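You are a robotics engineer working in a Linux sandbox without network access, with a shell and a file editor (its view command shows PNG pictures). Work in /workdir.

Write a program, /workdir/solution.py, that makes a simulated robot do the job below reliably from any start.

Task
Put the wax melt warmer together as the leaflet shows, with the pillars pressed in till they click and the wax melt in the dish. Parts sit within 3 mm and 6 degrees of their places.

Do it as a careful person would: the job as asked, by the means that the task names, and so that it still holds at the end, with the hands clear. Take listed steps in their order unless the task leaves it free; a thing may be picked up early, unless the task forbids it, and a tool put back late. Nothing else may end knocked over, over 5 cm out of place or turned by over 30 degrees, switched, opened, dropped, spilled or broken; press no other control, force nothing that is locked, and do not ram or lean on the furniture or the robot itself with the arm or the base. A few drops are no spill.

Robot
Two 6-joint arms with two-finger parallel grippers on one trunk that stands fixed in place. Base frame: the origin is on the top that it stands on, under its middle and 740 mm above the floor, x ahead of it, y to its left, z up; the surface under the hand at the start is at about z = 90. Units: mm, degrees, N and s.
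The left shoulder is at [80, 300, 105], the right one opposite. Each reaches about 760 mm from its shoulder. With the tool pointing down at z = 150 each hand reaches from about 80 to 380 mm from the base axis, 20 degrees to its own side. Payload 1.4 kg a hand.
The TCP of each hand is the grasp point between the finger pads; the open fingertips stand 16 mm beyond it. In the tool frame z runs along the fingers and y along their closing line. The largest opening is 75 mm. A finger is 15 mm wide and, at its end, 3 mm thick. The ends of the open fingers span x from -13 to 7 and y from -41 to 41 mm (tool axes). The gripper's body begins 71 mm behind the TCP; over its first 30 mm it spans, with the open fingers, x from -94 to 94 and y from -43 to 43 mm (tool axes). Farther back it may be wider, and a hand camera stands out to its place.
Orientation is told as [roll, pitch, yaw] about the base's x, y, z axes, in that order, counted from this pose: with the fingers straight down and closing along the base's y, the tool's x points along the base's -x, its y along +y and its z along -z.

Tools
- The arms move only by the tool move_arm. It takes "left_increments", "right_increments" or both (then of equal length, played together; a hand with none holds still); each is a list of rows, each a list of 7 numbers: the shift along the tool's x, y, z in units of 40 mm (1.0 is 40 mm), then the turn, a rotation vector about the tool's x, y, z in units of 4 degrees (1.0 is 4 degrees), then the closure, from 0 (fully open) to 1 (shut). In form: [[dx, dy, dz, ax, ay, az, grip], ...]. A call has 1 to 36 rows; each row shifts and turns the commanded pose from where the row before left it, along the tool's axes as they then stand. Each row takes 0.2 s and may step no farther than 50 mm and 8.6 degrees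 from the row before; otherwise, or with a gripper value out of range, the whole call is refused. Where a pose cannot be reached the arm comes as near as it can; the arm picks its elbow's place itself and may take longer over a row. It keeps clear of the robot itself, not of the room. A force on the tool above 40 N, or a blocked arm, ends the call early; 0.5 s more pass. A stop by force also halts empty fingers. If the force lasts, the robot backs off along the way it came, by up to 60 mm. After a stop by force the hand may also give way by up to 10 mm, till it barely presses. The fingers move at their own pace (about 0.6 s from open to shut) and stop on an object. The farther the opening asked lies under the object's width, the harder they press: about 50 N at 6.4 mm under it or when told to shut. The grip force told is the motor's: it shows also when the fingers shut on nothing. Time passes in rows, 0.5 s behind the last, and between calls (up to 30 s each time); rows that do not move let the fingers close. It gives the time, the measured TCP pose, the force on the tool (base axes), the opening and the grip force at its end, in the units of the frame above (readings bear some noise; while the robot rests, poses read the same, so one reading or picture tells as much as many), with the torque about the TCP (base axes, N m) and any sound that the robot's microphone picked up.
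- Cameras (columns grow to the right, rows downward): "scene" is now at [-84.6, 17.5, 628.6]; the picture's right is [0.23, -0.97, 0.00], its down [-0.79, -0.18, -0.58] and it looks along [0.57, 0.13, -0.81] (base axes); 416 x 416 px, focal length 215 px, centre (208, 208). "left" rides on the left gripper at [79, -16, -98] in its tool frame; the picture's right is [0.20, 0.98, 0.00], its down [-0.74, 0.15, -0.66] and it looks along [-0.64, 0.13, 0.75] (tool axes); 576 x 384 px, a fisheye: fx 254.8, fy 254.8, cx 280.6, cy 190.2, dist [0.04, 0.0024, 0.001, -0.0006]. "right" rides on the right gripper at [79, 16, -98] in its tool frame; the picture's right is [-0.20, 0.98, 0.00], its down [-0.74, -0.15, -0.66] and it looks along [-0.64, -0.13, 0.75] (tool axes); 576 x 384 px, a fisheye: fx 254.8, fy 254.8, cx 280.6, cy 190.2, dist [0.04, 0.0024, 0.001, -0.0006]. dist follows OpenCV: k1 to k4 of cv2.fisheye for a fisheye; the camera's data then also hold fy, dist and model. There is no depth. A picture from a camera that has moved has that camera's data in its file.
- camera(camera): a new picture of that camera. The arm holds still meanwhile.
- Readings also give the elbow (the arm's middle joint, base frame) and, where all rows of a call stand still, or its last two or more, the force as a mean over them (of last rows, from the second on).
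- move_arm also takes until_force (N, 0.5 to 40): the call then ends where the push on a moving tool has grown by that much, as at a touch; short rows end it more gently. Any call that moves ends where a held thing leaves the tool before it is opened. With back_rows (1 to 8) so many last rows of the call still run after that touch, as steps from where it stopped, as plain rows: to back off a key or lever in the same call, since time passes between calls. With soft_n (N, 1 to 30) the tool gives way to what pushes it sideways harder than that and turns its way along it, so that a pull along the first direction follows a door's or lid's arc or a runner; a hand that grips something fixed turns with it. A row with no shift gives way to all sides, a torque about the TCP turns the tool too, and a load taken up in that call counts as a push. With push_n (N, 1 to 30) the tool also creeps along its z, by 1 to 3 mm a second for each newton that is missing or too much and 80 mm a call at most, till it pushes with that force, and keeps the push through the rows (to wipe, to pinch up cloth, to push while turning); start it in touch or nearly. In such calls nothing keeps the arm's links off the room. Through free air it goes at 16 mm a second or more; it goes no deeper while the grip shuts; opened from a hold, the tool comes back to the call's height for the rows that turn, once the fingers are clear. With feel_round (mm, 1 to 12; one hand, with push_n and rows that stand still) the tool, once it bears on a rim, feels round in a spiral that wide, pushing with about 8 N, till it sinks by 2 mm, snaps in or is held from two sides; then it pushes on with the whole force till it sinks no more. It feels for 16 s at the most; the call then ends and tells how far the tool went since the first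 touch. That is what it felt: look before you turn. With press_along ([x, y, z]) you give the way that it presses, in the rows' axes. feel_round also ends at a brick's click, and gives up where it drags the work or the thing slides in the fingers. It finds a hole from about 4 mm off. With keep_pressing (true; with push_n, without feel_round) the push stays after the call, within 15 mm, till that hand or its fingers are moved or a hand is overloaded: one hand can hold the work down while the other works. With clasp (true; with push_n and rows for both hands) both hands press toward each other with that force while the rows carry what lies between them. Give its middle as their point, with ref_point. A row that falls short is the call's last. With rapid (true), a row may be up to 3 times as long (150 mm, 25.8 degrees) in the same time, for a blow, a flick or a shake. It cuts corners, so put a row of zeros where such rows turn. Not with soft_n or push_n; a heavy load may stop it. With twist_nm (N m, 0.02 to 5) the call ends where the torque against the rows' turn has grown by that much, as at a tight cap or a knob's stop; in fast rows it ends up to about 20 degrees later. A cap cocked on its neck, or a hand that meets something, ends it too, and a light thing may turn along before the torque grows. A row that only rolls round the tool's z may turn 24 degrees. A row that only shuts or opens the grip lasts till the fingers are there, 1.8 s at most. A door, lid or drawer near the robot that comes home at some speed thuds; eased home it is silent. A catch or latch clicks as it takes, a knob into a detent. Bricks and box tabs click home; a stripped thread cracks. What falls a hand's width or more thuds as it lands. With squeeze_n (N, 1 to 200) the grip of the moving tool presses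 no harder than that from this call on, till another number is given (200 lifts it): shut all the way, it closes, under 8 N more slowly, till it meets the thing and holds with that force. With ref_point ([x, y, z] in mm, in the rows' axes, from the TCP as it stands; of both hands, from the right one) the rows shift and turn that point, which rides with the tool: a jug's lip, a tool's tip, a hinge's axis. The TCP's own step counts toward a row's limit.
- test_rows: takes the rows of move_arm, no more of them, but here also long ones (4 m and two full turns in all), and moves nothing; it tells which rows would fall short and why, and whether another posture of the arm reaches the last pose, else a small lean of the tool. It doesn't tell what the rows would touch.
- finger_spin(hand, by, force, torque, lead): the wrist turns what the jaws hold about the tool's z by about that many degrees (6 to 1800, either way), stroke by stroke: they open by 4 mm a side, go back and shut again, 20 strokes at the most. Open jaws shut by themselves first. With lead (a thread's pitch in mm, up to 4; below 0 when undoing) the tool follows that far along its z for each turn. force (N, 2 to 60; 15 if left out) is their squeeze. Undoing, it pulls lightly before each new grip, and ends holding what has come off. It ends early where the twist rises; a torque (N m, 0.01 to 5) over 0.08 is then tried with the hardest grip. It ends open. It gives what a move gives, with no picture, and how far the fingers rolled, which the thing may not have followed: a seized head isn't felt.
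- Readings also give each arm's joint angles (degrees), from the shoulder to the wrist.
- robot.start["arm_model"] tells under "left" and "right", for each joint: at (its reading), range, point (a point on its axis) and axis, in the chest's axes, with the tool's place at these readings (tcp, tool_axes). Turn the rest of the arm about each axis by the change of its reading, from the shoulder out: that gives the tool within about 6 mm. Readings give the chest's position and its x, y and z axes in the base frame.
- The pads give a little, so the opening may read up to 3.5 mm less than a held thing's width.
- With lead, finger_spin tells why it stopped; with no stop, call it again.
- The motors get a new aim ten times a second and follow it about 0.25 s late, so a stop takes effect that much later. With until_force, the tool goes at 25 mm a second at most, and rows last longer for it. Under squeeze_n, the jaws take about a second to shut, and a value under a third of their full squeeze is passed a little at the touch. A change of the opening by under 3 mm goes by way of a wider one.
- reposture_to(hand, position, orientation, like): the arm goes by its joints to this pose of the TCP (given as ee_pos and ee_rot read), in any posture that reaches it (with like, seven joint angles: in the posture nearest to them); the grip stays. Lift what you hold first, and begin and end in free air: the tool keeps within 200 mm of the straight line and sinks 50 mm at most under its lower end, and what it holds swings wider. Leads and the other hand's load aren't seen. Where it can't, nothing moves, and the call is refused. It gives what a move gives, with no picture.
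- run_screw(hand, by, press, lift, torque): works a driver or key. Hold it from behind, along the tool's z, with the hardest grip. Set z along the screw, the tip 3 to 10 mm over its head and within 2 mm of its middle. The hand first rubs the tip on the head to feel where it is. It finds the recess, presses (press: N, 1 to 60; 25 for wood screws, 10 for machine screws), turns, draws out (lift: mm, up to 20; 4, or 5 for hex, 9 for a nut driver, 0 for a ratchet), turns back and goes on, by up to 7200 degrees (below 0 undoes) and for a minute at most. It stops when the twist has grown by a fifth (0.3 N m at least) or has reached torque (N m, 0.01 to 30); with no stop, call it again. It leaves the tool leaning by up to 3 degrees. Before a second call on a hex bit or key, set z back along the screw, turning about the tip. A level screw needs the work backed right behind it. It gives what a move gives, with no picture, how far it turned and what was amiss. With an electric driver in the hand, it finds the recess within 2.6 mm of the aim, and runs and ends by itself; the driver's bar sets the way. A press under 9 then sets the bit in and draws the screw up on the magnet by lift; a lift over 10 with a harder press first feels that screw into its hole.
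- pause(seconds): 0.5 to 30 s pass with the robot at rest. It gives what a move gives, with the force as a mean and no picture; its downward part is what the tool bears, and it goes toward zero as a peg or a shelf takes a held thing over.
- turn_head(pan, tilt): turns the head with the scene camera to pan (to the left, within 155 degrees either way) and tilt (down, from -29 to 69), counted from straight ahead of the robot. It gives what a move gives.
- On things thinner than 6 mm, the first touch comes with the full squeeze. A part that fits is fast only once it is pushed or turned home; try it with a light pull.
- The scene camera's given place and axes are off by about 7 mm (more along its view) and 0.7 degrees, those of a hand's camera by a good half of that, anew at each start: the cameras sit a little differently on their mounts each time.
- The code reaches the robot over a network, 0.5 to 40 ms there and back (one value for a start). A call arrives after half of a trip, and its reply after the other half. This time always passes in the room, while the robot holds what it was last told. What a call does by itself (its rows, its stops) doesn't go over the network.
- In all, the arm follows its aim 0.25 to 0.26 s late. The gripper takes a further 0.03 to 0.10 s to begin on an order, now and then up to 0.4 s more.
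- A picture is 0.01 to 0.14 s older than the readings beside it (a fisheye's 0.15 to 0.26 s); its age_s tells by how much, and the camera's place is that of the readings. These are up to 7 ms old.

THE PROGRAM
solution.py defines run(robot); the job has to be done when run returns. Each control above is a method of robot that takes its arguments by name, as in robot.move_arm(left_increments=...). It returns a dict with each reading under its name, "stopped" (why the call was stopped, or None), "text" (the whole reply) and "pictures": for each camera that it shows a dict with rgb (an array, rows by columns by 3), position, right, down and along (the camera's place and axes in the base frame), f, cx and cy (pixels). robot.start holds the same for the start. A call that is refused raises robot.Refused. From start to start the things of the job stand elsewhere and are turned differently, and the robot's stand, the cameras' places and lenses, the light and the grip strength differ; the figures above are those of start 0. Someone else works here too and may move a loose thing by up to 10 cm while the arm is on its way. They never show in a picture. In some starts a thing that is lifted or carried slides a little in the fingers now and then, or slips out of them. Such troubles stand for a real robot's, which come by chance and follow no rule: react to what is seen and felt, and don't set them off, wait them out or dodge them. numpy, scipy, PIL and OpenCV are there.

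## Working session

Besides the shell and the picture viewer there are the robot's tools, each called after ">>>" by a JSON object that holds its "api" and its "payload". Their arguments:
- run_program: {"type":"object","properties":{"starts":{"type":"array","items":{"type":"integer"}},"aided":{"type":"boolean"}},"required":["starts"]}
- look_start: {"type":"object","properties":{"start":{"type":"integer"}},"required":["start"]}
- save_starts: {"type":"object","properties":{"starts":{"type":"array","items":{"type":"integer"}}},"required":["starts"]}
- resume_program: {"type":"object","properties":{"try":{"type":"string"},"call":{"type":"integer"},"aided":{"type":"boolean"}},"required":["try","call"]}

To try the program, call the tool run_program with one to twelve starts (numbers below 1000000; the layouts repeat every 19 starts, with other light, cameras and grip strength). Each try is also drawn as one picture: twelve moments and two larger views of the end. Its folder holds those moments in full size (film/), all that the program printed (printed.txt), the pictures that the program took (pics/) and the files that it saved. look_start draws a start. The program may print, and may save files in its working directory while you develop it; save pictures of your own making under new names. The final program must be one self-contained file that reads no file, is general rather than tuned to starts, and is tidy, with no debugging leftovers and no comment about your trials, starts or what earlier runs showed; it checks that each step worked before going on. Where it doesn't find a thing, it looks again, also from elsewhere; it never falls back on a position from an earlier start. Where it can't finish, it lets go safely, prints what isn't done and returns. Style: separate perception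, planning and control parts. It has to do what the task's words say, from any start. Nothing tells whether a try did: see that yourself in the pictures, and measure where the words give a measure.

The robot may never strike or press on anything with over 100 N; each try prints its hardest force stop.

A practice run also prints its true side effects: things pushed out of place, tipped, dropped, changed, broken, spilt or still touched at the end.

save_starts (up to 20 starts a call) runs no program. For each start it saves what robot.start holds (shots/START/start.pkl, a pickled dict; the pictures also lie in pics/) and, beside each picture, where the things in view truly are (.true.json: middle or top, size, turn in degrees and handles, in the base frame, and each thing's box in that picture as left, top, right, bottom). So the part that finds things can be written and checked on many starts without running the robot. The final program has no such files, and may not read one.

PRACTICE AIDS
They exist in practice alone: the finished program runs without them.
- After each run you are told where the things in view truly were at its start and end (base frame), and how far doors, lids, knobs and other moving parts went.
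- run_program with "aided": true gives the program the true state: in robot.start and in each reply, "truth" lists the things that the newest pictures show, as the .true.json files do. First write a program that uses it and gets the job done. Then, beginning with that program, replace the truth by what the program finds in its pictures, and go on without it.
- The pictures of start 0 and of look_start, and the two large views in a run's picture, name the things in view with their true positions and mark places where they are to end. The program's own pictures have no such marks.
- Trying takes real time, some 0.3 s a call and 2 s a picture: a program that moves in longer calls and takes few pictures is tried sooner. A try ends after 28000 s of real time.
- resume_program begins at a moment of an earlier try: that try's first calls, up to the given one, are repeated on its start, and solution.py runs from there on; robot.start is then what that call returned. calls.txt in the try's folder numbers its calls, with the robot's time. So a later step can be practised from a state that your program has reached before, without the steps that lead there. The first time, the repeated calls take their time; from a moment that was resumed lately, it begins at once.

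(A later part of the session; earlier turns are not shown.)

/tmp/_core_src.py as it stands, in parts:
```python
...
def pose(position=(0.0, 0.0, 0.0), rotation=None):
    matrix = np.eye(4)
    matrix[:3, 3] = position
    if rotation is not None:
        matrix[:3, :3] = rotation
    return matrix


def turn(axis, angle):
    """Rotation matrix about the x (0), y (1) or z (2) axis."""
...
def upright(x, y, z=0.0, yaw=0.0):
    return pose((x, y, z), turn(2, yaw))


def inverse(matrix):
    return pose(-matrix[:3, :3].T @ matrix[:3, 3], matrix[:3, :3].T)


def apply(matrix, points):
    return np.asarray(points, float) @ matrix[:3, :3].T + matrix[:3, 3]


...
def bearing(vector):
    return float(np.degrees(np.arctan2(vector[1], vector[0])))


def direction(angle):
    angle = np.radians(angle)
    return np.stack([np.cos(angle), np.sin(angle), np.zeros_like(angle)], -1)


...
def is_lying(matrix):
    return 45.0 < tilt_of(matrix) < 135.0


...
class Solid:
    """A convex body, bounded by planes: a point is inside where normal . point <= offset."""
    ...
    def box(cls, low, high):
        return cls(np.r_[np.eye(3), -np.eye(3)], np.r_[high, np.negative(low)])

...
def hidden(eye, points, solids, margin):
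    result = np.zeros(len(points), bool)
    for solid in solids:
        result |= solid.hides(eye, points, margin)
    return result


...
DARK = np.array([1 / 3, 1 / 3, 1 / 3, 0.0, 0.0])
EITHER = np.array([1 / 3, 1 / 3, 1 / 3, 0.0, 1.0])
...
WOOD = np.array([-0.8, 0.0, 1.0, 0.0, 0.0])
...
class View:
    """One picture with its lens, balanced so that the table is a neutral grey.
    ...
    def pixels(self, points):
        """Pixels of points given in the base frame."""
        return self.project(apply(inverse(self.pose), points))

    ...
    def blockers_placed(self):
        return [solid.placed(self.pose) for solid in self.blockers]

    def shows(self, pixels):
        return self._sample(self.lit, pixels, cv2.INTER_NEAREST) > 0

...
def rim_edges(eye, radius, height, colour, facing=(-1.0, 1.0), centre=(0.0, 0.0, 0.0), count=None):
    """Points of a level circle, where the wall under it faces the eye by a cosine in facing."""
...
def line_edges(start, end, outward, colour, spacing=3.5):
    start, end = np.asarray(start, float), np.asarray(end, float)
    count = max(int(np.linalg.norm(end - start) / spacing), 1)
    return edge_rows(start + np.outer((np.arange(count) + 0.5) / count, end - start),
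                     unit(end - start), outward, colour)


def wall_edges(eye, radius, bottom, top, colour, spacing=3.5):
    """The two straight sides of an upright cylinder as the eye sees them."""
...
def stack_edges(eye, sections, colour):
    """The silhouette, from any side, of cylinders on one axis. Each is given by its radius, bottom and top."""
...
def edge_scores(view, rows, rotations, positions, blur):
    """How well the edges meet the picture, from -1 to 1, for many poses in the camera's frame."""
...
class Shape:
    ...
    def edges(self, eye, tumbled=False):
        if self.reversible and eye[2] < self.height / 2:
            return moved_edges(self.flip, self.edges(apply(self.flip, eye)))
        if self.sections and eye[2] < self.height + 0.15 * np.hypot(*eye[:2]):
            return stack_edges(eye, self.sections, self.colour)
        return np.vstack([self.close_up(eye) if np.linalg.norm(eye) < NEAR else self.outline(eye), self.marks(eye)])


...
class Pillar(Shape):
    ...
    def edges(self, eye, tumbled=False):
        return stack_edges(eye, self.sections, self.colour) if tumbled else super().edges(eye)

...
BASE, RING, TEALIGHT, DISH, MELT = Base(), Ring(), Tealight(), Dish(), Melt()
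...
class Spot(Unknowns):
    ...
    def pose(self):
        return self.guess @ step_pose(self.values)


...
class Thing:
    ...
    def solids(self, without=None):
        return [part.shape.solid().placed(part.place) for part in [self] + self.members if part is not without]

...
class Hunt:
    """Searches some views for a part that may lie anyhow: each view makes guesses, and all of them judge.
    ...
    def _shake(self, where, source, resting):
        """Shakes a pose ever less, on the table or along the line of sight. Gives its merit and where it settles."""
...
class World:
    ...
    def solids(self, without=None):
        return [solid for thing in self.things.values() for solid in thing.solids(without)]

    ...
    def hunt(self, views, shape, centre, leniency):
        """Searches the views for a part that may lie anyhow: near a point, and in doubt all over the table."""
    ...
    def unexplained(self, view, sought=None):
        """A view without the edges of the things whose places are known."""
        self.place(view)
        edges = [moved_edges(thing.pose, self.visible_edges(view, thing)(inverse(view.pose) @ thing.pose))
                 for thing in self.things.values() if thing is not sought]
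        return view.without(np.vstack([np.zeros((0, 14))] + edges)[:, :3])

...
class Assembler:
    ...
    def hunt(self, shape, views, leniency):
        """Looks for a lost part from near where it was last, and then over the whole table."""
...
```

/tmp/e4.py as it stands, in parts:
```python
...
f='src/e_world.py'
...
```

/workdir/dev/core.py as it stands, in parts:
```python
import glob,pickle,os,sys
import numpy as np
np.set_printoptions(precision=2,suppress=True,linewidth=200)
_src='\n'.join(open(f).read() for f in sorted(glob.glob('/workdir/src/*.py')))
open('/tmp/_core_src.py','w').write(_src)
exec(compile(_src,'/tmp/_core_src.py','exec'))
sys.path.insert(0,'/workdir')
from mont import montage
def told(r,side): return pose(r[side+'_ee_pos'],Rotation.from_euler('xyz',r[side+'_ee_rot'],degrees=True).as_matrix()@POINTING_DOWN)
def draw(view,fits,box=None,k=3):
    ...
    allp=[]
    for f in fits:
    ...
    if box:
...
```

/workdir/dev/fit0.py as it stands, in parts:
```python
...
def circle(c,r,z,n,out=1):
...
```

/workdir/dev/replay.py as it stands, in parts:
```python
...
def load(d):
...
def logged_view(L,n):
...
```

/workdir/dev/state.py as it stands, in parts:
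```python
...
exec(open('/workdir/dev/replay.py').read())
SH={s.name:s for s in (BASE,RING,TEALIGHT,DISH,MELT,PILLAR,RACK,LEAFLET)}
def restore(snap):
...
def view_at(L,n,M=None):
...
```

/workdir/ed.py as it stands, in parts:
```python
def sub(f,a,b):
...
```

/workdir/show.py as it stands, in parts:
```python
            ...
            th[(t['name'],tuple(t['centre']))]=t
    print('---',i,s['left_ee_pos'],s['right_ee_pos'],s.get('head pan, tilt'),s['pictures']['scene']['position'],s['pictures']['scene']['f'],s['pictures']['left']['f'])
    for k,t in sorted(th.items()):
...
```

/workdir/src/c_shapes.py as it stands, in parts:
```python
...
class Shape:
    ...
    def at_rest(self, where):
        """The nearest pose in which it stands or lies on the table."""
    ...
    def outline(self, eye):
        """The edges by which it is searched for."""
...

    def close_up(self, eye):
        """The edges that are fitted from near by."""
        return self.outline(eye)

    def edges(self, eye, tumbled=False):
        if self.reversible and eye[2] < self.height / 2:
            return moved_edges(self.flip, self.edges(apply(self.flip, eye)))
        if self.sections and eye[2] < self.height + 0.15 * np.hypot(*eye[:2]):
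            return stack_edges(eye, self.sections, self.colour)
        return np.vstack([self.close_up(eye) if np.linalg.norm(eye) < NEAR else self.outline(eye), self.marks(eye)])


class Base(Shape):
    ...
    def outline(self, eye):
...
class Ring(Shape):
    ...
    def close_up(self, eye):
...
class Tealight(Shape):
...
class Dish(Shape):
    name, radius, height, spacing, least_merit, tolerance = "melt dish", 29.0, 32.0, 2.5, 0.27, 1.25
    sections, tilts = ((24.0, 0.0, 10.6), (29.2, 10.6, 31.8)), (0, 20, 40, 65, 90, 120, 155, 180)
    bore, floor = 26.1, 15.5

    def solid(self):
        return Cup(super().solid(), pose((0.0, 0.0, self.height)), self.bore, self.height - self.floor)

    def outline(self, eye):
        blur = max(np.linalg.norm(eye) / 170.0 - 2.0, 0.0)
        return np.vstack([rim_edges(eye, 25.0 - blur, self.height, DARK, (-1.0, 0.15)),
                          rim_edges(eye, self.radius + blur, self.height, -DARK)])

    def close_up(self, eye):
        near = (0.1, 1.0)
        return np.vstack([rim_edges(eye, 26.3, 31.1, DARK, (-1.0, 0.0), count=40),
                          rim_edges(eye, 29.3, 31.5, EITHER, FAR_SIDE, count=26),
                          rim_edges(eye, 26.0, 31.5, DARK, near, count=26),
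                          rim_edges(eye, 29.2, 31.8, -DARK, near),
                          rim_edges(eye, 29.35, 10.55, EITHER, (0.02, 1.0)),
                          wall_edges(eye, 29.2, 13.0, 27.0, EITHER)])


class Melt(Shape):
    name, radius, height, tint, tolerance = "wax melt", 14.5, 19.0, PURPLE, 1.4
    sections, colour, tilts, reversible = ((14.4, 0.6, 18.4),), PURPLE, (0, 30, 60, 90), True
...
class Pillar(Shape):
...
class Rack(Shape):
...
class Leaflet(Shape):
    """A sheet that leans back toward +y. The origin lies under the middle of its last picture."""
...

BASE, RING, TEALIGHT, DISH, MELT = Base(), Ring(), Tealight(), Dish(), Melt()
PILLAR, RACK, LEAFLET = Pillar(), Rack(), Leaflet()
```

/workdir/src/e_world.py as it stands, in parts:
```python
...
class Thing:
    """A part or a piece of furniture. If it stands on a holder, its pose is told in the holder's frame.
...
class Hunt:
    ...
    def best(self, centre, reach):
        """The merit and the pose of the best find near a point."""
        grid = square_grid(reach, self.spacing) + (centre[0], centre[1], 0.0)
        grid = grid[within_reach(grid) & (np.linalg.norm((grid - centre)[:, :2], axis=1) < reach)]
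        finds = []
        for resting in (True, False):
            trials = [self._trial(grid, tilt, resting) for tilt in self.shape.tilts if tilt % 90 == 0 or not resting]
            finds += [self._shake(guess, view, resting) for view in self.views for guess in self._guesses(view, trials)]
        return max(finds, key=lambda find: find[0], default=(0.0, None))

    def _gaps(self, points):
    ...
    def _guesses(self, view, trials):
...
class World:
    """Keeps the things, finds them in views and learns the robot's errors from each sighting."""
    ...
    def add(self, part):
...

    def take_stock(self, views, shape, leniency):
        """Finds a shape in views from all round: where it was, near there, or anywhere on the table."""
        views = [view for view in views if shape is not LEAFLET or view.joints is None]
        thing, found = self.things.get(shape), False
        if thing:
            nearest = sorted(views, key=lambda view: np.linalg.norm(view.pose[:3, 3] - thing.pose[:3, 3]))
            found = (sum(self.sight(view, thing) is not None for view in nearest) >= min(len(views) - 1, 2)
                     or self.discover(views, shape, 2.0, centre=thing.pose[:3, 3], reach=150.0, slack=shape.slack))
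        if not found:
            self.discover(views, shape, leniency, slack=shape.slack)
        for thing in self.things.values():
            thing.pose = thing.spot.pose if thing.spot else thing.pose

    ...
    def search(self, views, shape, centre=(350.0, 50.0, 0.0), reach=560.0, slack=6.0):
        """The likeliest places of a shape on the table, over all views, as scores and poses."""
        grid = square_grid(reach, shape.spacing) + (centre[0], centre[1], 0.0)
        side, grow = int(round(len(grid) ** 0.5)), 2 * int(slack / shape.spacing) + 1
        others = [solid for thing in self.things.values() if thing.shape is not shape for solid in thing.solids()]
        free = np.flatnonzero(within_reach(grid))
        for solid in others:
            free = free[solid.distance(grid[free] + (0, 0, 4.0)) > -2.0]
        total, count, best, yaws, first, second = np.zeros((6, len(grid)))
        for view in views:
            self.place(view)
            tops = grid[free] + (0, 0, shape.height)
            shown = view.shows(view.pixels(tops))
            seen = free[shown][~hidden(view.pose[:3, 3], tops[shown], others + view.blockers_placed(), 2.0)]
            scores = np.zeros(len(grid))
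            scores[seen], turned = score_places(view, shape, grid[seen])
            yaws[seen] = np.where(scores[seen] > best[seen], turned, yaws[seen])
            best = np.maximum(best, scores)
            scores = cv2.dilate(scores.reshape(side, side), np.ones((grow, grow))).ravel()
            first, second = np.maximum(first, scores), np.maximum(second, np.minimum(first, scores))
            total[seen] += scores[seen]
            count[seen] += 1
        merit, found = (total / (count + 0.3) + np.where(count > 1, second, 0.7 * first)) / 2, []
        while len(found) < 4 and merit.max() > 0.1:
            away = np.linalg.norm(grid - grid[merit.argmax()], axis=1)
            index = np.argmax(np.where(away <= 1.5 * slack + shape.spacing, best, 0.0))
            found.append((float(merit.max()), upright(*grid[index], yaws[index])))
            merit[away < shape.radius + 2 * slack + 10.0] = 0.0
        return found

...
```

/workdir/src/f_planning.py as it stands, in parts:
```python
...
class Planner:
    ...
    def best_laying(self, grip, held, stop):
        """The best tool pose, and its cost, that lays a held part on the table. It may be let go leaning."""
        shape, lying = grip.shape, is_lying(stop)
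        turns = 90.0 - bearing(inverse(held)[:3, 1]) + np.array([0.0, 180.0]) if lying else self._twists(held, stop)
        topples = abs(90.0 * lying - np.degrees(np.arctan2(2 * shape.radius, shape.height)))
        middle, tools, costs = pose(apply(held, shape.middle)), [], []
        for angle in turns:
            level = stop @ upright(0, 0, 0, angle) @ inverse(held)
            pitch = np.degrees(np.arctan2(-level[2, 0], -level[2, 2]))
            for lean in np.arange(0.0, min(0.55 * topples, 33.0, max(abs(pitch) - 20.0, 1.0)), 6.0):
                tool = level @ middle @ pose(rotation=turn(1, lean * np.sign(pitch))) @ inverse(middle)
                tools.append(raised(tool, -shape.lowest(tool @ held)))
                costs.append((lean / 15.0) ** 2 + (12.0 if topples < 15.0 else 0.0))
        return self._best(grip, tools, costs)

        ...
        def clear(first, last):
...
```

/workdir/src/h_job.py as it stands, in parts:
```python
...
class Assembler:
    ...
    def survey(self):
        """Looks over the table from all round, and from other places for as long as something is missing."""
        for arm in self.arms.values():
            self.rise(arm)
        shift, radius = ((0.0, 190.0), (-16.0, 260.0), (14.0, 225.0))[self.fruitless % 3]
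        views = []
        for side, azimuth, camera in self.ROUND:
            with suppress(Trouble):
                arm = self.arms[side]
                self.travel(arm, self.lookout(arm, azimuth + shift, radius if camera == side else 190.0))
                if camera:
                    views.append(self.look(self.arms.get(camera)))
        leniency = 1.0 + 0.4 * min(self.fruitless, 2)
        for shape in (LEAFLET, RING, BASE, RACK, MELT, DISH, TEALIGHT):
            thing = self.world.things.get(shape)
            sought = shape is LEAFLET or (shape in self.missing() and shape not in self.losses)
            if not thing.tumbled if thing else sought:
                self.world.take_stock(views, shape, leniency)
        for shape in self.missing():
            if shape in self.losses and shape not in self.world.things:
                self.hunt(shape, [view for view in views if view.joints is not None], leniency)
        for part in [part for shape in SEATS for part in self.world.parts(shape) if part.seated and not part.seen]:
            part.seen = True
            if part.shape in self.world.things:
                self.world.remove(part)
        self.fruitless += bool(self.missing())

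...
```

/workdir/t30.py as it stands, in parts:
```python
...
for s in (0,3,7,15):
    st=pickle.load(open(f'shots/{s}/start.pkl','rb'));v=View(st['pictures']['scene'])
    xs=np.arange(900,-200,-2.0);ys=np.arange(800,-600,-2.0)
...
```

View /workdir/v/t.png

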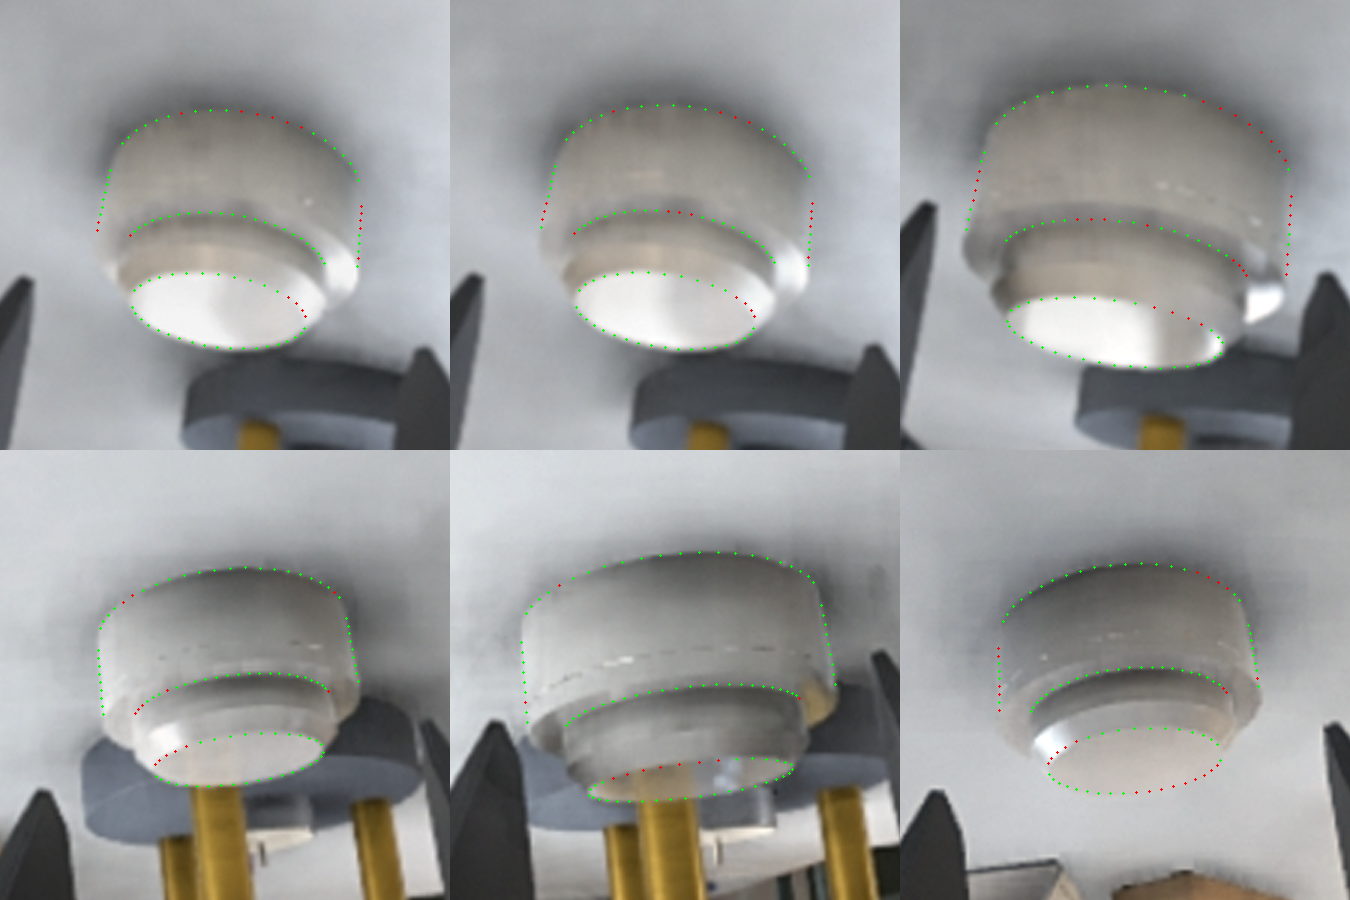

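```bash
cd /workdir; cp -r src old/src_022; cat ed.py; cat dev/trace.py | sed -n 1,89p | cut -c1-260
```

```text
def sub(f,a,b):
    f='/workdir/'+f;s=open(f).read()
    assert s.count(a)==1,(f,a,s.count(a))
    open(f,'w').write(s.replace(a,b))
def between(f,a,b,new):
    f='/workdir/'+f;s=open(f).read()
    assert s.count(a)==1,(f,a,s.count(a))
    i=s.index(a);j=s.index(b,i) if b else len(s)
    open(f,'w').write(s[:i]+new+s[j:])


# ---------------- development tracing (not part of the final program) ----------------
import pickle, traceback, time, sys
np.set_printoptions(precision=2, suppress=True, linewidth=220)
class Trace:
    out=None; calls=[]; npic=0; fits=[]; view=None
def say(*a): print(*a,file=Trace.out,flush=True)
class Recorder:
    def __init__(s,robot):
        s._r=robot;s.start=robot.start;s.Refused=robot.Refused;Trace.calls.append(('start',{},s._slim(robot.start)))
    def _slim(s,r):
        r=dict(r)
        if r.get('pictures'):
            r['pictures']={k:dict(v,rgb=cv2.imencode('.png',np.asarray(v['rgb']))[1]) for k,v in r['pictures'].items()}
        return r
    def __getattr__(s,name):
        def call(**kw):
            r=getattr(s._r,name)(**kw);Trace.calls.append((name,kw,s._slim(r)));n=len(Trace.calls)-1
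            if name=='camera': say(f"#{n} picture {kw['camera']}");Trace.truth=r.get('truth')
            elif name=='pause' and 'heard' in r: say(f"#{n} pause",r['heard'])
            elif name!='pause':
                h='left' if 'left_increments' in kw else 'right'
                extra={k:v for k,v in r.items() if k not in s.start and k!='taken' and 'stopped' not in k and 'allow' not in k and 'mean' not in k}
                say(f"#{n} {name} {h} n={len(kw.get(h+'_increments',[]))} t={r.get('time_s')}",{k:v for k,v in kw.items() if 'increments' not in k} or '',r.get(h+'_ee_pos'),'F',r.get(h+'_force'),'w',r.get(h+'_gripper_width'),r.get(h+'_gripper_force'),(r['stopp
            return r
        return call
_fit=Fit.__init__
def _fit_init(s,view,*a,**k):
    _fit(s,view,*a,**k);Trace.last=s
Fit.__init__=_fit_init
def _note(view,name,ok):
    f=Trace.last
    if f is None: return 'no fit'
    if hasattr(f,'rows'): Trace.fits.append((view.number,name,ok,view.project(apply(f.pose,f.rows[:,:3])).astype(np.float32),f.matched))
    return f"{'ok ' if ok else 'BAD'} sh {f.share:.2f} n {f.count} sur {f.surprise:.1f}"
_view=View.__init__
def _view_init(s,p): _view(s,p);s.number=len(Trace.calls)-1
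View.__init__=_view_init
def _wrap(cls,name,report):
    old=getattr(cls,name)
    def new(s,*a,**k):
        Trace.last=None;r=old(s,*a,**k);report(s,r,*a,**k);return r
    setattr(cls,name,new)
def _p(T): return f"{T[:3,3]} yaw {bearing(T[:2,0]):.1f} tilt {tilt_of(T):.1f}"
_wrap(World,'sight',lambda s,r,view,thing,guess=None: say(f"    sight #{view.number} {thing.shape.name}",_note(view,thing.shape.name,r is not None),(_q(thing.shape,thing.pose) if thing.tumbled else _p(thing.pose)) if r else ''))
def _held(s,view,load):
    g0=load.gripped
    if not hasattr(load,'first'): load.first=g0
    r=_sh(s,view,load);Trace.last=r or Trace.last
    Trace.held.append((view.number,load.shape.name,inverse(view.camera.mount)@load.pose,view.camera.mount,g0,view.pose,[(x.normals,x.offsets) for x in view.fingers]))
    say(f"    held {load.shape.name} {'SLIP' if load.gripped is not g0 else ''}",_note(view,'held',r is not None),step_between(np.eye(4),load.pose@inverse(load.first)));return r
_sh=World.sight_held;World.sight_held=_held
_wrap(World,'sight',lambda s,r,view,thing,guess=None: Trace.seen.append((view.number,thing.shape.name,inverse(view.pose)@thing.pose,None,None,view.pose,[(x.normals,x.offsets) for x in view.blockers],len(thing.members))) if r else None)
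_wrap(Assembler,'offset',lambda s,r,*a: say("    offset",np.array(r)))
_wrap(World,'sight_member',lambda s,r,view,m: say(f"    member {m.shape.name}",_note(view,'member',r is not None),step_between(m.pose,r) if r is not None else ''))
_wrap(World,'search',lambda s,r,views,shape,**k: say(f"    search {shape.name}",[(round(m,2),p[:2,3].round().tolist()) for m,p in r]))
_wrap(Dispatcher,'next_move',lambda s,r,*a: say("    move",(r[0],r[1].place[:3,3].round(),r[2].place[:3,3].round()) if r else None))
_wrap(Assembler,'hover',lambda s,r,*a: say("    how",np.round(r)))
_wrap(Planner,'_detour',lambda s,r,*a: say("    DETOUR",r and len(r)))
def _enter(name):
    old=getattr(Assembler,name)
    def new(s,*a,**k):
        say(f"== {name}",*[getattr(x,'side',None) or getattr(x,'name',None) or getattr(getattr(x,'shape',None),'name','') for x in a]);return old(s,*a,**k)
    setattr(Assembler,name,new)
for _n in ('take','put','survey','withdraw','hunt','lay_down','lose'): _enter(_n)
def _q(sh,T): return f"mid {apply(T,sh.middle).round(1)} axis {T[:3,2]}"
_wrap(Hunt,'best',lambda s,r,c,reach: say(f"    HUNT {s.shape.name} reach {reach} at {c.round()}: {r[0]:.2f}",_q(s.shape,r[1]) if r[1] is not None else ''))
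_wrap(Hunt,'_shake',lambda s,r,w,v,rest: r[0]>0.15 and say(f"      guess{'R' if rest else ' '} #{v.number} {_q(s.shape,w)} -> {r[0]:.2f} {_q(s.shape,r[1])}"))
_nm=Assembler.next_move
def _next(s): say('== fit_part',s.steps_left()[0].name);return _nm(s)
Assembler.next_move=_next
_trouble=Trouble.__init__
def _trouble_init(s,*a): say('!! TROUBLE',*a);_trouble(s,*a)
Trouble.__init__=_trouble_init
_ainit=Assembler.__init__
def _a_init(s,robot): _ainit(s,robot);Trace.job=s
Assembler.__init__=_a_init
_run=run
def run(robot):
    Trace.out=open('dev.txt','w');Trace.calls=[];Trace.fits=[];Trace.held=[];Trace.seen=[];t0=time.process_time()
    try: _run(Recorder(robot))
    except Exception:
        say(traceback.format_exc());print(traceback.format_exc().strip().split('\n')[-1][-150:])
    for a in Trace.job.arms.values(): say('model',a.side,a.model.values)
    say('cpu',time.process_time()-t0)
    ids={};cal=Trace.job.world.calibration
    S=[(getattr(st.camera,'side','scene'),st.joints,st.told_pose,None if spot is None else ids.setdefault(spot,len(ids)),None if spot is None else spot.pose,p,step,cov) for st,spot,p,step,cov in cal.sightings]
    pickle.dump(dict(S=S,mount={s:a.model.told_mount for s,a in Trace.job.arms.items()},values={s:a.model.values for s,a in Trace.job.arms.items()},seen=Trace.seen,snaps=Trace.snaps,calls=Trace.calls,fits=Trace.fits,held=Trace.held),open('log.pkl','wb'))
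```

```bash
cd /workdir; python3 - <<'E'
exec(open('/workdir/ed.py').read())
sub('src/c_shapes.py','''    def close_up(self, eye):
        """The edges that are fitted from near by."""
        return self.outline(eye)
''','''    def close_up(self, eye):
        """The edges that are fitted from near by."""
        return self.outline(eye)

    def underside(self, eye):
        """The edges that show within its silhouette from below."""
        return np.zeros((0, 14))
''')
sub('src/c_shapes.py','''        if self.sections and eye[2] < self.height + 0.15 * np.hypot(*eye[:2]):
            return stack_edges(eye, self.sections, self.colour)
''','''        level = 0.15 * np.hypot(*eye[:2])
        if self.sections and eye[2] < self.height + level:
            return np.vstack([stack_edges(eye, self.sections, self.colour)] + [self.underside(eye)] * int(eye[2] < -level))
''')
sub('src/c_shapes.py','''    sections, tilts = ((24.0, 0.0, 10.6), (29.2, 10.6, 31.8)), (0, 20, 40, 65, 90, 120, 155, 180)
''','''    sections, tilts = ((19.4, -0.4, 3.5), (23.0, 3.5, 10.6), (29.4, 10.6, 31.8)), (0, 20, 40, 65, 90, 120, 155, 180)
''')
sub('src/c_shapes.py','''                          wall_edges(eye, 29.2, 13.0, 27.0, EITHER)])
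''','''                          wall_edges(eye, 29.2, 13.0, 27.0, EITHER)])

    def underside(self, eye):
        return np.vstack([rim_edges(eye, 19.4, -0.6, -DARK, (0.1, 1.0)), rim_edges(eye, 23.0, 10.8, DARK, (0.15, 1.0), count=64)])
''')
sub('src/f_planning.py','''        shape, lying = grip.shape, is_lying(stop)
''','''        shape, lying, stop = grip.shape, is_lying(stop), grip.shape.at_rest(stop)
''')
E
cat > hh.py <<'E'
"""hh.py run_glob shape [k] : replays the k-th hunt for a shape"""
import sys,re,time;sys.path.insert(0,'dev')
from state import *
def hunts(d,shape):
    lines=open(d+'/dev.txt').read().split('\n');pics=[];T=None;loss=None
    for i,l in enumerate(lines):
        if l.startswith('== survey'): pics=[]
        m=re.match(r'#(\d+) picture (left|right)',l)
        if m: pics.append(int(m[1]))
        if 'TRUTH' in l and shape.name in l: T=eval(l.split('TRUTH')[1])
        m=re.match(r'\s+HUNT (.*) reach 200.0 at \[(.*?)\]',l)
        if m and m[1]==shape.name: yield list(pics),np.array(m[2].split(),float),T,l
def q(sh,T): return f"mid {apply(T,sh.middle).round(1)} axis {T[:3,2]}"
def setup(d,shape,k):
    H=list(hunts(d,shape))
    if len(H)<=k: return None
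    pics,c,T,l=H[k];L=load(d)
    nxt=[s for s in L['snaps'] if s['call']>=pics[-1] and s['tag']=='move']
    W,M=restore(nxt[0] if nxt else L['snaps'][-1]);W.things.pop(shape,None)
    return W,M,[view_at(L,n,M) for n in pics],c,T,l
if __name__=='__main__':
    shape=globals()[sys.argv[2]];k=int(sys.argv[3]) if len(sys.argv)>3 else 0
    old=Hunt._shake;finds=[]
    def sh(s,w,v,rest):
        r=old(s,w,v,rest);finds.append((r[0],rest,r[1]));return r
    Hunt._shake=sh
    for d in sorted(glob.glob('runs/'+sys.argv[1])):
        S=setup(d,shape,k)
        if not S: continue
        W,M,views,c,T,l=S;finds.clear();t=time.time();W.hunt(views,shape,c,1.0)
        print(d,'T',T and (T['centre'],T['yaw'],T['tilt']),'was',l.split(': ')[1],f'{time.time()-t:.0f}s');seen=[]
        for m,rest,w in sorted(finds,key=lambda f:-f[0]):
            if all(np.linalg.norm(apply(w,shape.middle)-apply(o,shape.middle))>10 or w[:3,2]@o[:3,2]<0.9 for o in seen) and len(seen)<4:
                seen.append(w);print(f"     {m:.2f} {'R' if rest else ' '}",q(shape,w))
E
OMP_NUM_THREADS=1 python3 hh.py '022*' DISH
```

```text
runs/022_start222 T ([274.0, 296.0, 125.0], -16.0, 0) was 0.51 mid [273.3 298.  129.9] axis [-0.18  0.09 -0.98] 33s
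     0.61   mid [269.4 298.1 125.7] axis [-0.01 -0.01  1.  ]
     0.33   mid [275.7 293.4 131.3] axis [-0.42  0.39 -0.82]
     0.29   mid [286.2 302.3 112.3] axis [ 0.94  0.01 -0.34]
     0.23   mid [264.1 300.4 127.6] axis [ 0.98 -0.21 -0.03]
runs/022_start223 T ([396.0, 7.0, 16.0], 6.0, 0) was 0.60 mid [385.    9.5  15.1] axis [-0.  0. -1.] 29s
     0.65 R mid [384.5  10.1  16.8] axis [0. 0. 1.]
     0.35 R mid [386.8   8.3  15.8] axis [-0.  0. -1.]
     0.23 R mid [379.7   8.6  29.2] axis [0.29 0.96 0.  ]
     0.21 R mid [371.3  18.8  15.5] axis [-0.  0. -1.]
runs/022_start224 T ([205.0, 145.0, 16.0], 147.0, 180) was 0.53 mid [198.7 141.7  14.5] axis [-0.  0. -1.] 24s
     0.52 R mid [198.2 141.9  14.6] axis [ 0. -0. -1.]
     0.28   mid [257.6 -14.   97. ] axis [-0.18  0.33 -0.93]
     0.11   mid [265.5  14.6  55.9] axis [ 0.08 -0.5   0.86]
     0.10   mid [198.   11.6  52.1] axis [-0.83  0.46  0.32]
runs/022_start225 T ([274.0, 87.0, 16.0], 3.0, 180) was 0.47 mid [312.  164.5  99.2] axis [-0.15  0.06 -0.99] 31s
     0.48 R mid [267.   87.7  15.3] axis [-0.  0. -1.]
     0.18 R mid [270.6  84.2  29.1] axis [-0.72  0.7   0.  ]
     0.14 R mid [244.4 102.2  29.1] axis [ 0.92 -0.4   0.  ]
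     0.14 R mid [279.   89.2  16.2] axis [0. 0. 1.]
runs/022_start227 T ([329.0, 89.0, 16.0], 75.0, 0) was 0.59 mid [324.2  86.6  15.9] axis [ 0.  0. -1.] 34s
     0.64 R mid [324.4  86.4  16.1] axis [0. 0. 1.]
     0.40 R mid [328.9  84.1  17.6] axis [-0.  0. -1.]
     0.30   mid [373.4 174.9 103.2] axis [-0.33  0.2  -0.92]
     0.23 R mid [320.8  96.2  29.2] axis [-0.05 -1.   -0.  ]
runs/022_start228 T ([299.0, 4.0, 16.0], -13.0, 180) was 0.46 mid [293.    5.   13.8] axis [-0. -0. -1.] 23s
     0.49 R mid [293.3   4.9  13.9] axis [-0.  0. -1.]
     0.17 R mid [455.7 137.   17.8] axis [-0.  0. -1.]
     0.17   mid [524.1  30.7  22.5] axis [0.36 0.39 0.85]
     0.15   mid [464.3  49.8 121. ] axis [ 0.48 -0.78 -0.41]
runs/022_start229 T ([108.0, 112.0, 16.0], 49.0, 0) was 0.63 mid [119.3 106.9  15.2] axis [ 0.  0. -1.] 10s
     0.57 R mid [119.7 109.8  15.6] axis [-0.  0. -1.]
     0.31 R mid [112.9 121.4  16.8] axis [-0. -0. -1.]
     0.25 R mid [ 75.2 225.5  29.8] axis [ 1.    0.08 -0.  ]
     0.15 R mid [119.4 118.7  29.5] axis [0.94 0.33 0.  ]
```

```bash
cd /workdir; cat > t32.py <<'E'
from hh import *
d=glob.glob('runs/022_start'+sys.argv[1])[0];shape=DISH
W,M,views,c,T,l=setup(d,shape,0);mid=np.array(eval(sys.argv[2]),float)
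H=Hunt([W.unexplained(v) for v in views],shape,W.solids());ims=[]
for tilt in (0,180):
    w=pose(mid,turn(1,tilt))@pose(-shape.middle);m,w=H._shake(w,views[-1],True);print(tilt,m,q(shape,w))
    for v in H.views:
        eye=v.pose[:3,3];rows=shape.edges(apply(inverse(w),eye),True);pts=apply(w,rows[:,:3]);px=v.pixels(pts)
        shown=v.shows(px)&~hidden(eye,pts,H.solids+v.blockers_placed(),1.5)
        if shown.sum()>10:
            tc=inverse(v.pose)@w;sc=edge_scores(v,rows[shown],tc[None,:3,:3],tc[None,:3,3],1.5)
            print('  ',v.number,shown.mean().round(2),np.linalg.norm(eye-mid).round(),sc)
            k=3;im=cv2.resize(np.clip(v.image[...,:3],0,255).astype(np.uint8)[...,::-1],None,fx=k,fy=k,interpolation=cv2.INTER_CUBIC)
            for p in px[shown]: cv2.circle(im,tuple(((p+.5)*k).astype(int)),1,(0,0,255),-1)
            cc=np.clip(px.mean(0)-50,0,[476,284]).astype(int)*k;ims.append(im[cc[1]:cc[1]+300,cc[0]:cc[0]+300])
while len(ims)%4: ims.append(ims[0]*0)
cv2.imwrite('v/t.png',np.vstack([np.hstack(ims[i:i+4]) for i in range(0,len(ims),4)]))
E
OMP_NUM_THREADS=1 python3 t32.py 229 '[119.7,109.8,16]'
```

```text
0 0.7040327208848635 mid [118.8 109.   16. ] axis [0. 0. 1.]
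   264 0.36 286.0 [0.82]
   267 1.0 273.0 [0.8]
   273 1.0 417.0 [0.32]
   279 1.0 216.0 [0.77]
   282 1.0 214.0 [0.79]
   285 1.0 215.0 [0.79]
180 0.569481896761481 mid [119.6 109.6  15. ] axis [ 0. -0. -1.]
   264 0.17 286.0 [0.62]
   267 1.0 273.0 [0.66]
   273 1.0 417.0 [0.2]
   279 1.0 216.0 [0.65]
   282 1.0 214.0 [0.59]
   285 1.0 215.0 [0.67]
```

View /workdir/v/t.png

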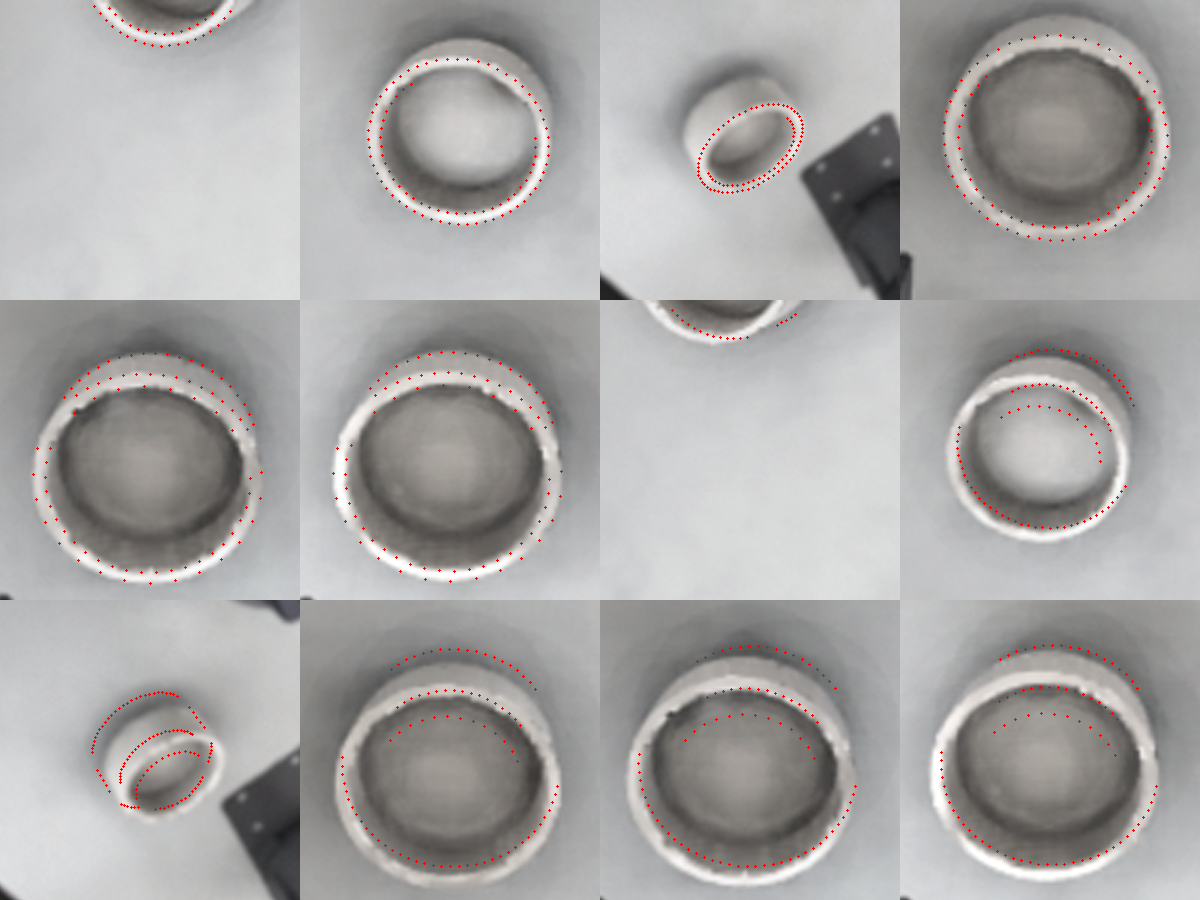

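```bash
cd /workdir; python3 - <<'E'
exec(open('/workdir/ed.py').read())
sub('src/e_world.py','''            finds += [self._shake(guess, view, resting) for view in self.views for guess in self._guesses(view, trials)]
        return max(finds, key=lambda find: find[0], default=(0.0, None))
''','''            shaken = [(self._shake(guess, view, resting), view) for view in self.views for guess in self._guesses(view, trials)]
            for find, view in sorted(shaken, key=lambda entry: -entry[0][0])[:1]:
                finds += [find, self._shake(find[1] @ self.shape.flip, view, resting)]
        return max(finds, key=lambda find: find[0], default=(0.0, None))
''')
E
OMP_NUM_THREADS=1 python3 hh.py '022_start22[94]' DISH
cat > t33.py <<'E'
import sys;sys.path.insert(0,'dev')
from core import *
import json
n=direction(-45.0);t=direction(45.0)
for s in range(38):
    st=pickle.load(open(f'shots/{s}/start.pkl','rb'));v=View(st['pictures']['scene'])
    h=[x for f in glob.glob(f'shots/{s}/pics/*.true.json') for x in json.load(open(f))['things'] if 'handle' in x['name']]
    rows=line_edges(-60*t+(0,0,90),300*t+(0,0,90),n,DARK,6.0)
    ds=np.arange(360,540,2.);tc=inverse(v.pose)
    sc=edge_scores(v,rows,np.broadcast_to(tc[:3,:3],(len(ds),3,3)),apply(tc,np.outer(ds,n)),1.0)
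    rows=line_edges(-100*t,500*t,-n,-WOOD,6.0);d2=np.arange(-340,-160,2.)
    s2=edge_scores(v,rows,np.broadcast_to(tc[:3,:3],(len(d2),3,3)),apply(tc,np.outer(d2,n)),1.0)
    pk=[(ds[i],round(float(sc[i]),2)) for i in range(1,len(ds)-1) if sc[i]>=sc[i-1] and sc[i]>=sc[i+1] and sc[i]>0.2]
    print(s,h and round(np.array(h[0]['centre'])@n),[(int(a),b) for a,b in pk],'| front',d2[s2.argmax()],s2.max().round(2),st['right_ee_pos'])
E
python3 t33.py
```

```text
runs/022_start224 T ([205.0, 145.0, 16.0], 147.0, 180) was 0.53 mid [198.7 141.7  14.5] axis [-0.  0. -1.] 26s
     0.52 R mid [198.2 141.9  14.6] axis [ 0. -0. -1.]
     0.28   mid [257.6 -14.   97. ] axis [-0.18  0.33 -0.93]
     0.26   mid [257.3 -11.7  91.4] axis [ 0.33 -0.63  0.7 ]
     0.19 R mid [191.5 145.9  14.4] axis [-0.  0.  1.]
runs/022_start229 T ([108.0, 112.0, 16.0], 49.0, 0) was 0.63 mid [119.3 106.9  15.2] axis [ 0.  0. -1.] 11s
     0.70 R mid [118.8 109.   15.7] axis [ 0. -0.  1.]
     0.57 R mid [119.7 109.8  15.6] axis [-0.  0. -1.]
     0.31 R mid [112.9 121.4  16.8] axis [-0. -0. -1.]
     0.25 R mid [ 75.2 225.5  29.8] axis [ 1.    0.08 -0.  ]
0 578 [(466, 0.88), (496, 0.8)] | front -248.0 0.78 [398.1, -297.8, 131.0]
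1 [] [(422, 0.88), (450, 0.82)] | front -288.0 0.89 [388.2, -219.6, 130.9]
2 [] [(464, 0.87), (490, 0.54)] | front -246.0 0.76 [397.6, -297.8, 131.4]
3 578 [(454, 0.87), (484, 0.26)] | front -234.0 0.71 [399.1, -297.9, 130.4]
4 578 [(464, 0.88)] | front -244.0 0.87 [397.3, -297.9, 131.3]
5 578 [(464, 0.88), (492, 0.75)] | front -230.0 0.7 [398.1, -298.3, 130.7]
6 [] [] | front -220.0 0.07 [399.0, -297.9, 130.8]
7 529 [(418, 0.86), (448, 0.67)] | front -294.0 0.89 [389.0, -219.5, 130.8]
8 578 [(464, 0.88), (496, 0.36)] | front -242.0 0.87 [398.8, -297.9, 131.1]
9 578 [(474, 0.87), (504, 0.74)] | front -240.0 0.73 [397.4, -298.2, 131.3]
10 [] [(468, 0.79), (500, 0.65)] | front -232.0 0.84 [388.5, -219.4, 131.0]
11 [] [] | front -220.0 0.08 [398.6, -298.0, 131.1]
12 529 [(420, 0.86), (440, 0.35)] | front -286.0 0.88 [388.1, -219.7, 130.6]
13 578 [(434, 0.88), (464, 0.78)] | front -256.0 0.85 [397.8, -298.1, 130.6]
14 529 [(410, 0.86), (438, 0.64)] | front -304.0 0.66 [389.4, -219.1, 131.0]
15 529 [(420, 0.87), (438, 0.34)] | front -288.0 0.76 [389.8, -219.3, 130.6]
16 578 [(474, 0.87), (506, 0.54)] | front -236.0 0.86 [398.8, -298.2, 131.1]
17 [] [] | front -164.0 0.06 [397.6, -298.0, 131.5]
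18 [] [(420, 0.89), (448, 0.81)] | front -284.0 0.9 [389.3, -219.3, 130.4]
19 578 [(476, 0.87), (500, 0.63)] | front -234.0 0.84 [397.9, -297.8, 130.9]
20 [] [(424, 0.89), (446, 0.33), (454, 0.2)] | front -296.0 0.89 [388.4, -219.8, 131.1]
21 [] [(462, 0.87), (490, 0.74)] | front -238.0 0.7 [397.8, -297.8, 131.5]
22 578 [(468, 0.86), (498, 0.79)] | front -246.0 0.66 [399.2, -298.1, 130.5]
23 578 [(470, 0.89), (490, 0.32), (504, 0.29)] | front -250.0 0.86 [397.2, -297.7, 131.1]
24 578 [(470, 0.89), (500, 0.78)] | front -228.0 0.86 [398.0, -298.2, 130.7]
25 [] [] | front -214.0 0.05 [399.0, -298.0, 131.0]
26 529 [(416, 0.88), (444, 0.77)] | front -292.0 0.88 [389.2, -219.3, 130.9]
27 578 [(462, 0.88), (494, 0.8)] | front -246.0 0.85 [399.1, -298.1, 130.8]
28 578 [(448, 0.89)] | front -252.0 0.86 [397.2, -298.1, 131.6]
29 579 [(462, 0.8), (488, 0.62)] | front -244.0 0.85 [388.5, -219.5, 131.1]
30 [] [] | front -162.0 0.06 [398.1, -298.1, 131.0]
31 529 [(406, 0.87), (434, 0.79)] | front -294.0 0.73 [388.2, -219.6, 130.8]
32 578 [(468, 0.87), (502, 0.4)] | front -248.0 0.86 [397.6, -297.8, 130.8]
33 529 [(420, 0.87), (448, 0.81)] | front -286.0 0.83 [389.2, -219.1, 131.0]
34 529 [(418, 0.88), (448, 0.46)] | front -304.0 0.83 [389.4, -219.3, 130.4]
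35 578 [(460, 0.89), (478, 0.49)] | front -238.0 0.79 [398.7, -298.2, 130.5]
36 [] [] | front -174.0 0.16 [397.1, -298.0, 131.3]
37 529 [(414, 0.86), (444, 0.64)] | front -286.0 0.89 [389.2, -219.6, 130.5]
```

```bash
cd /workdir; python3 - <<'E'
exec(open('/workdir/ed.py').read())
sub('src/c_shapes.py','''BASE, RING, TEALIGHT, DISH, MELT = Base(), Ring(), Tealight(), Dish(), Melt()
PILLAR, RACK, LEAFLET = Pillar(), Rack(), Leaflet()
''','''class Sill(Shape):
    """The window sill behind the table. The origin lies under its front edge, and x points to the window."""

    name, height, least_merit = "window sill", 90.0, 0.7

    def solid(self):
        return Solid.box((5.0, -900.0, 0.0), (300.0, 900.0, self.height))

    def outline(self, eye):
        return line_edges((0.0, 0.0, self.height), (0.0, 300.0, self.height), (1.0, 0.0, 0.0), DARK, 6.0)


BASE, RING, TEALIGHT, DISH, MELT = Base(), Ring(), Tealight(), Dish(), Melt()
PILLAR, RACK, LEAFLET, SILL = Pillar(), Rack(), Leaflet(), Sill()
''')
sub('src/e_world.py','''    def take_stock(self, views, shape, leniency):
''','''    def find_sill(self, view):
        """Searches a view for the edge of a window sill that runs aslant near the robot, and takes the nearest."""
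        places = np.array([upright(0, 0, 0, angle) @ pose((offset, 0.0, 0.0))
                           for offset in np.arange(360.0, 540.0, 2.0) for angle in np.arange(-60.0, -29.0, 1.5)])
        seen = inverse(view.pose) @ places
        scores = edge_scores(view, SILL.outline(None), seen[:, :3, :3], seen[:, :3, 3], 1.0)
        if scores.max() > SILL.least_merit:
            self.add(Thing(SILL, places[np.argmax(scores > scores.max() - 0.07)]))

    def take_stock(self, views, shape, leniency):
''')
sub('src/h_job.py','''        leniency = 1.0 + 0.4 * min(self.fruitless, 2)
''','''        for view in views:
            if view.joints is None and SILL not in self.world.things:
                self.world.find_sill(view)
        leniency = 1.0 + 0.4 * min(self.fruitless, 2)
''')
sub('dev/state.py','PILLAR,RACK,LEAFLET)','PILLAR,RACK,LEAFLET,SILL)')
E
cat > t33.py <<'E'
import sys,re;sys.path.insert(0,'dev')
from state import *
for d in sorted(glob.glob('runs/01[789]_*')+glob.glob('runs/02*')):
    if not os.path.exists(d+'/log.pkl'): continue
    L=load(d);ns=[i for i,c in enumerate(L['calls']) if c[0]=='camera' and c[1]['camera']=='scene'][:2];o=''
    for n in ns:
        W=World([]);W.find_sill(logged_view(L,n));t=W.things.get(SILL)
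        o+=f" {np.linalg.norm(t.pose[:3,3]):.0f}/{bearing(t.pose[:2,0]):.0f}" if t else ' -'
    print(int(d.split('start')[1])%19,o,end=' | ')
E
OMP_NUM_THREADS=1 python3 t33.py | tr '|' '\n' | sed 's/^ //' | sort -n | awk '{a[$1]=a[$1]"; "$2" "$3} END{for(k in a) print k,a[k]}' | sort -n; cat t23.py
```

```text
0 ; 450/-46 450/-46; 466/-48 468/-46; 472/-45 472/-45; 472/-45 472/-46
1 ; 404/-48 404/-48; 418/-48 418/-48; 420/-46 420/-46
2 ; 460/-45 460/-45; 472/-46 474/-46
3 ; 462/-48 462/-46; 470/-48 470/-48
4 ; 466/-46 466/-46; 474/-45 474/-45
5 ; 452/-46 452/-46; 456/-46 456/-46
6 ; - -; - -; - -
7 ; 414/-46 416/-46
8 ; 444/-46 446/-46; 452/-48 450/-48
9 ; 462/-48 462/-48; 468/-46 468/-46
10 ; 456/-46 458/-46; 458/-46 458/-46; 458/-48 458/-48; 460/-46 460/-46; 468/-48 470/-46
11 ; - -; - -; - -
12 ; 404/-48 404/-48; 406/-48 406/-48; 420/-45 420/-45
13 ; 454/-48 454/-48; 464/-45 464/-45; 468/-48 468/-48; 470/-46 472/-46
14 ; 400/-48 400/-48; 410/-48 410/-48; 412/-48 414/-48
15 ; 390/-48 390/-48; 410/-48 412/-48; 416/-48 416/-48
16 ; 470/-46 470/-46; 472/-45 472/-45
17 ; - -; - -; - -
18 ; 414/-46 414/-46; 426/-46 426/-46
import sys,time;sys.path.insert(0,'dev')
from core import *;from data import *
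def world_of(i):
    L,T=survey(i)
    models={s:ArmModel(s,inverse(told(e['r'],s))@View(e['pic']).told_pose) for e in L[:2] for s in [e['cam']]}
    models={s:models[s] for s in SIDES}
    W=World(models.values())
    for S in (LEAFLET,RING,BASE,RACK,MELT,DISH,TEALIGHT):
        t=[t for t in T if t['name']==(S.name if S is not LEAFLET else 'warmer leaflet')]
        if not t: continue
        P=upright(*t[0]['centre'][:2],0,t[0]['yaw'])
        if S is LEAFLET:P=P@pose((150,-66,0))
        W.things[S]=Thing(S,P)
    W.things[RACK].members=[Thing(PILLAR,p,W.things[RACK]) for p in RACK.slots]
    return W,models
def simulate(W,M):
    D=Dispatcher(W,M);o='';working='left';steps=list(STEPS)
    home=lambda s:pose(shoulder(s)+190*direction(10*SIDES[s])+(0,0,80),hand_rotation(10*SIDES[s],11))
    at={s:home(s) for s in M}
    for k in range(16):
        if not steps: break
        S=steps[0];mv=D.next_move(S,working)
        if mv is None: o+=f' | {S.name[-4:]} NONE';steps.pop(0);continue
        s,part,t=mv
        if s!=working: at[working]=home(working)
        working=s;c,g=D.transfer(M[s],part,t);grip=GRIPS[S];tool=grip.tool(part.place,g);held=grip.held(tool,part.place)
        r1=Planner(M[s],W.solids()+FIXED_SOLIDS,grip.opening).route(at[s],backed(tool,APPROACH))
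        W.remove(part);st=D.setting(M[s],held,t)[0]
        r2=Planner(M[s],W.solids()+FIXED_SOLIDS,grip.width,(S,held)).route(raised(tool,grip.lift),raised(st,grip.headroom))
        at[s]=backed(raised(st,grip.lift),25)
        o+=f" | {S.name[-4:]} {s[0]}{c:.0f} p{g[1]:.0f}"+('' if t.holder else f' RELAY{t.pose[:2,3]}')+(' NOWAY1' if r1 is None else '')+(' NOWAY2' if r2 is None else '')
        t.seated=bool(t.holder);W.add(t)
        if t.holder: steps.pop(0)
    return o
if __name__=='__main__':
  for i in map(int,sys.argv[1:]):
    W,M=world_of(i);t0=time.time()
    print(i,simulate(W,M),f'{time.time()-t0:.0f}s',flush=True)
```

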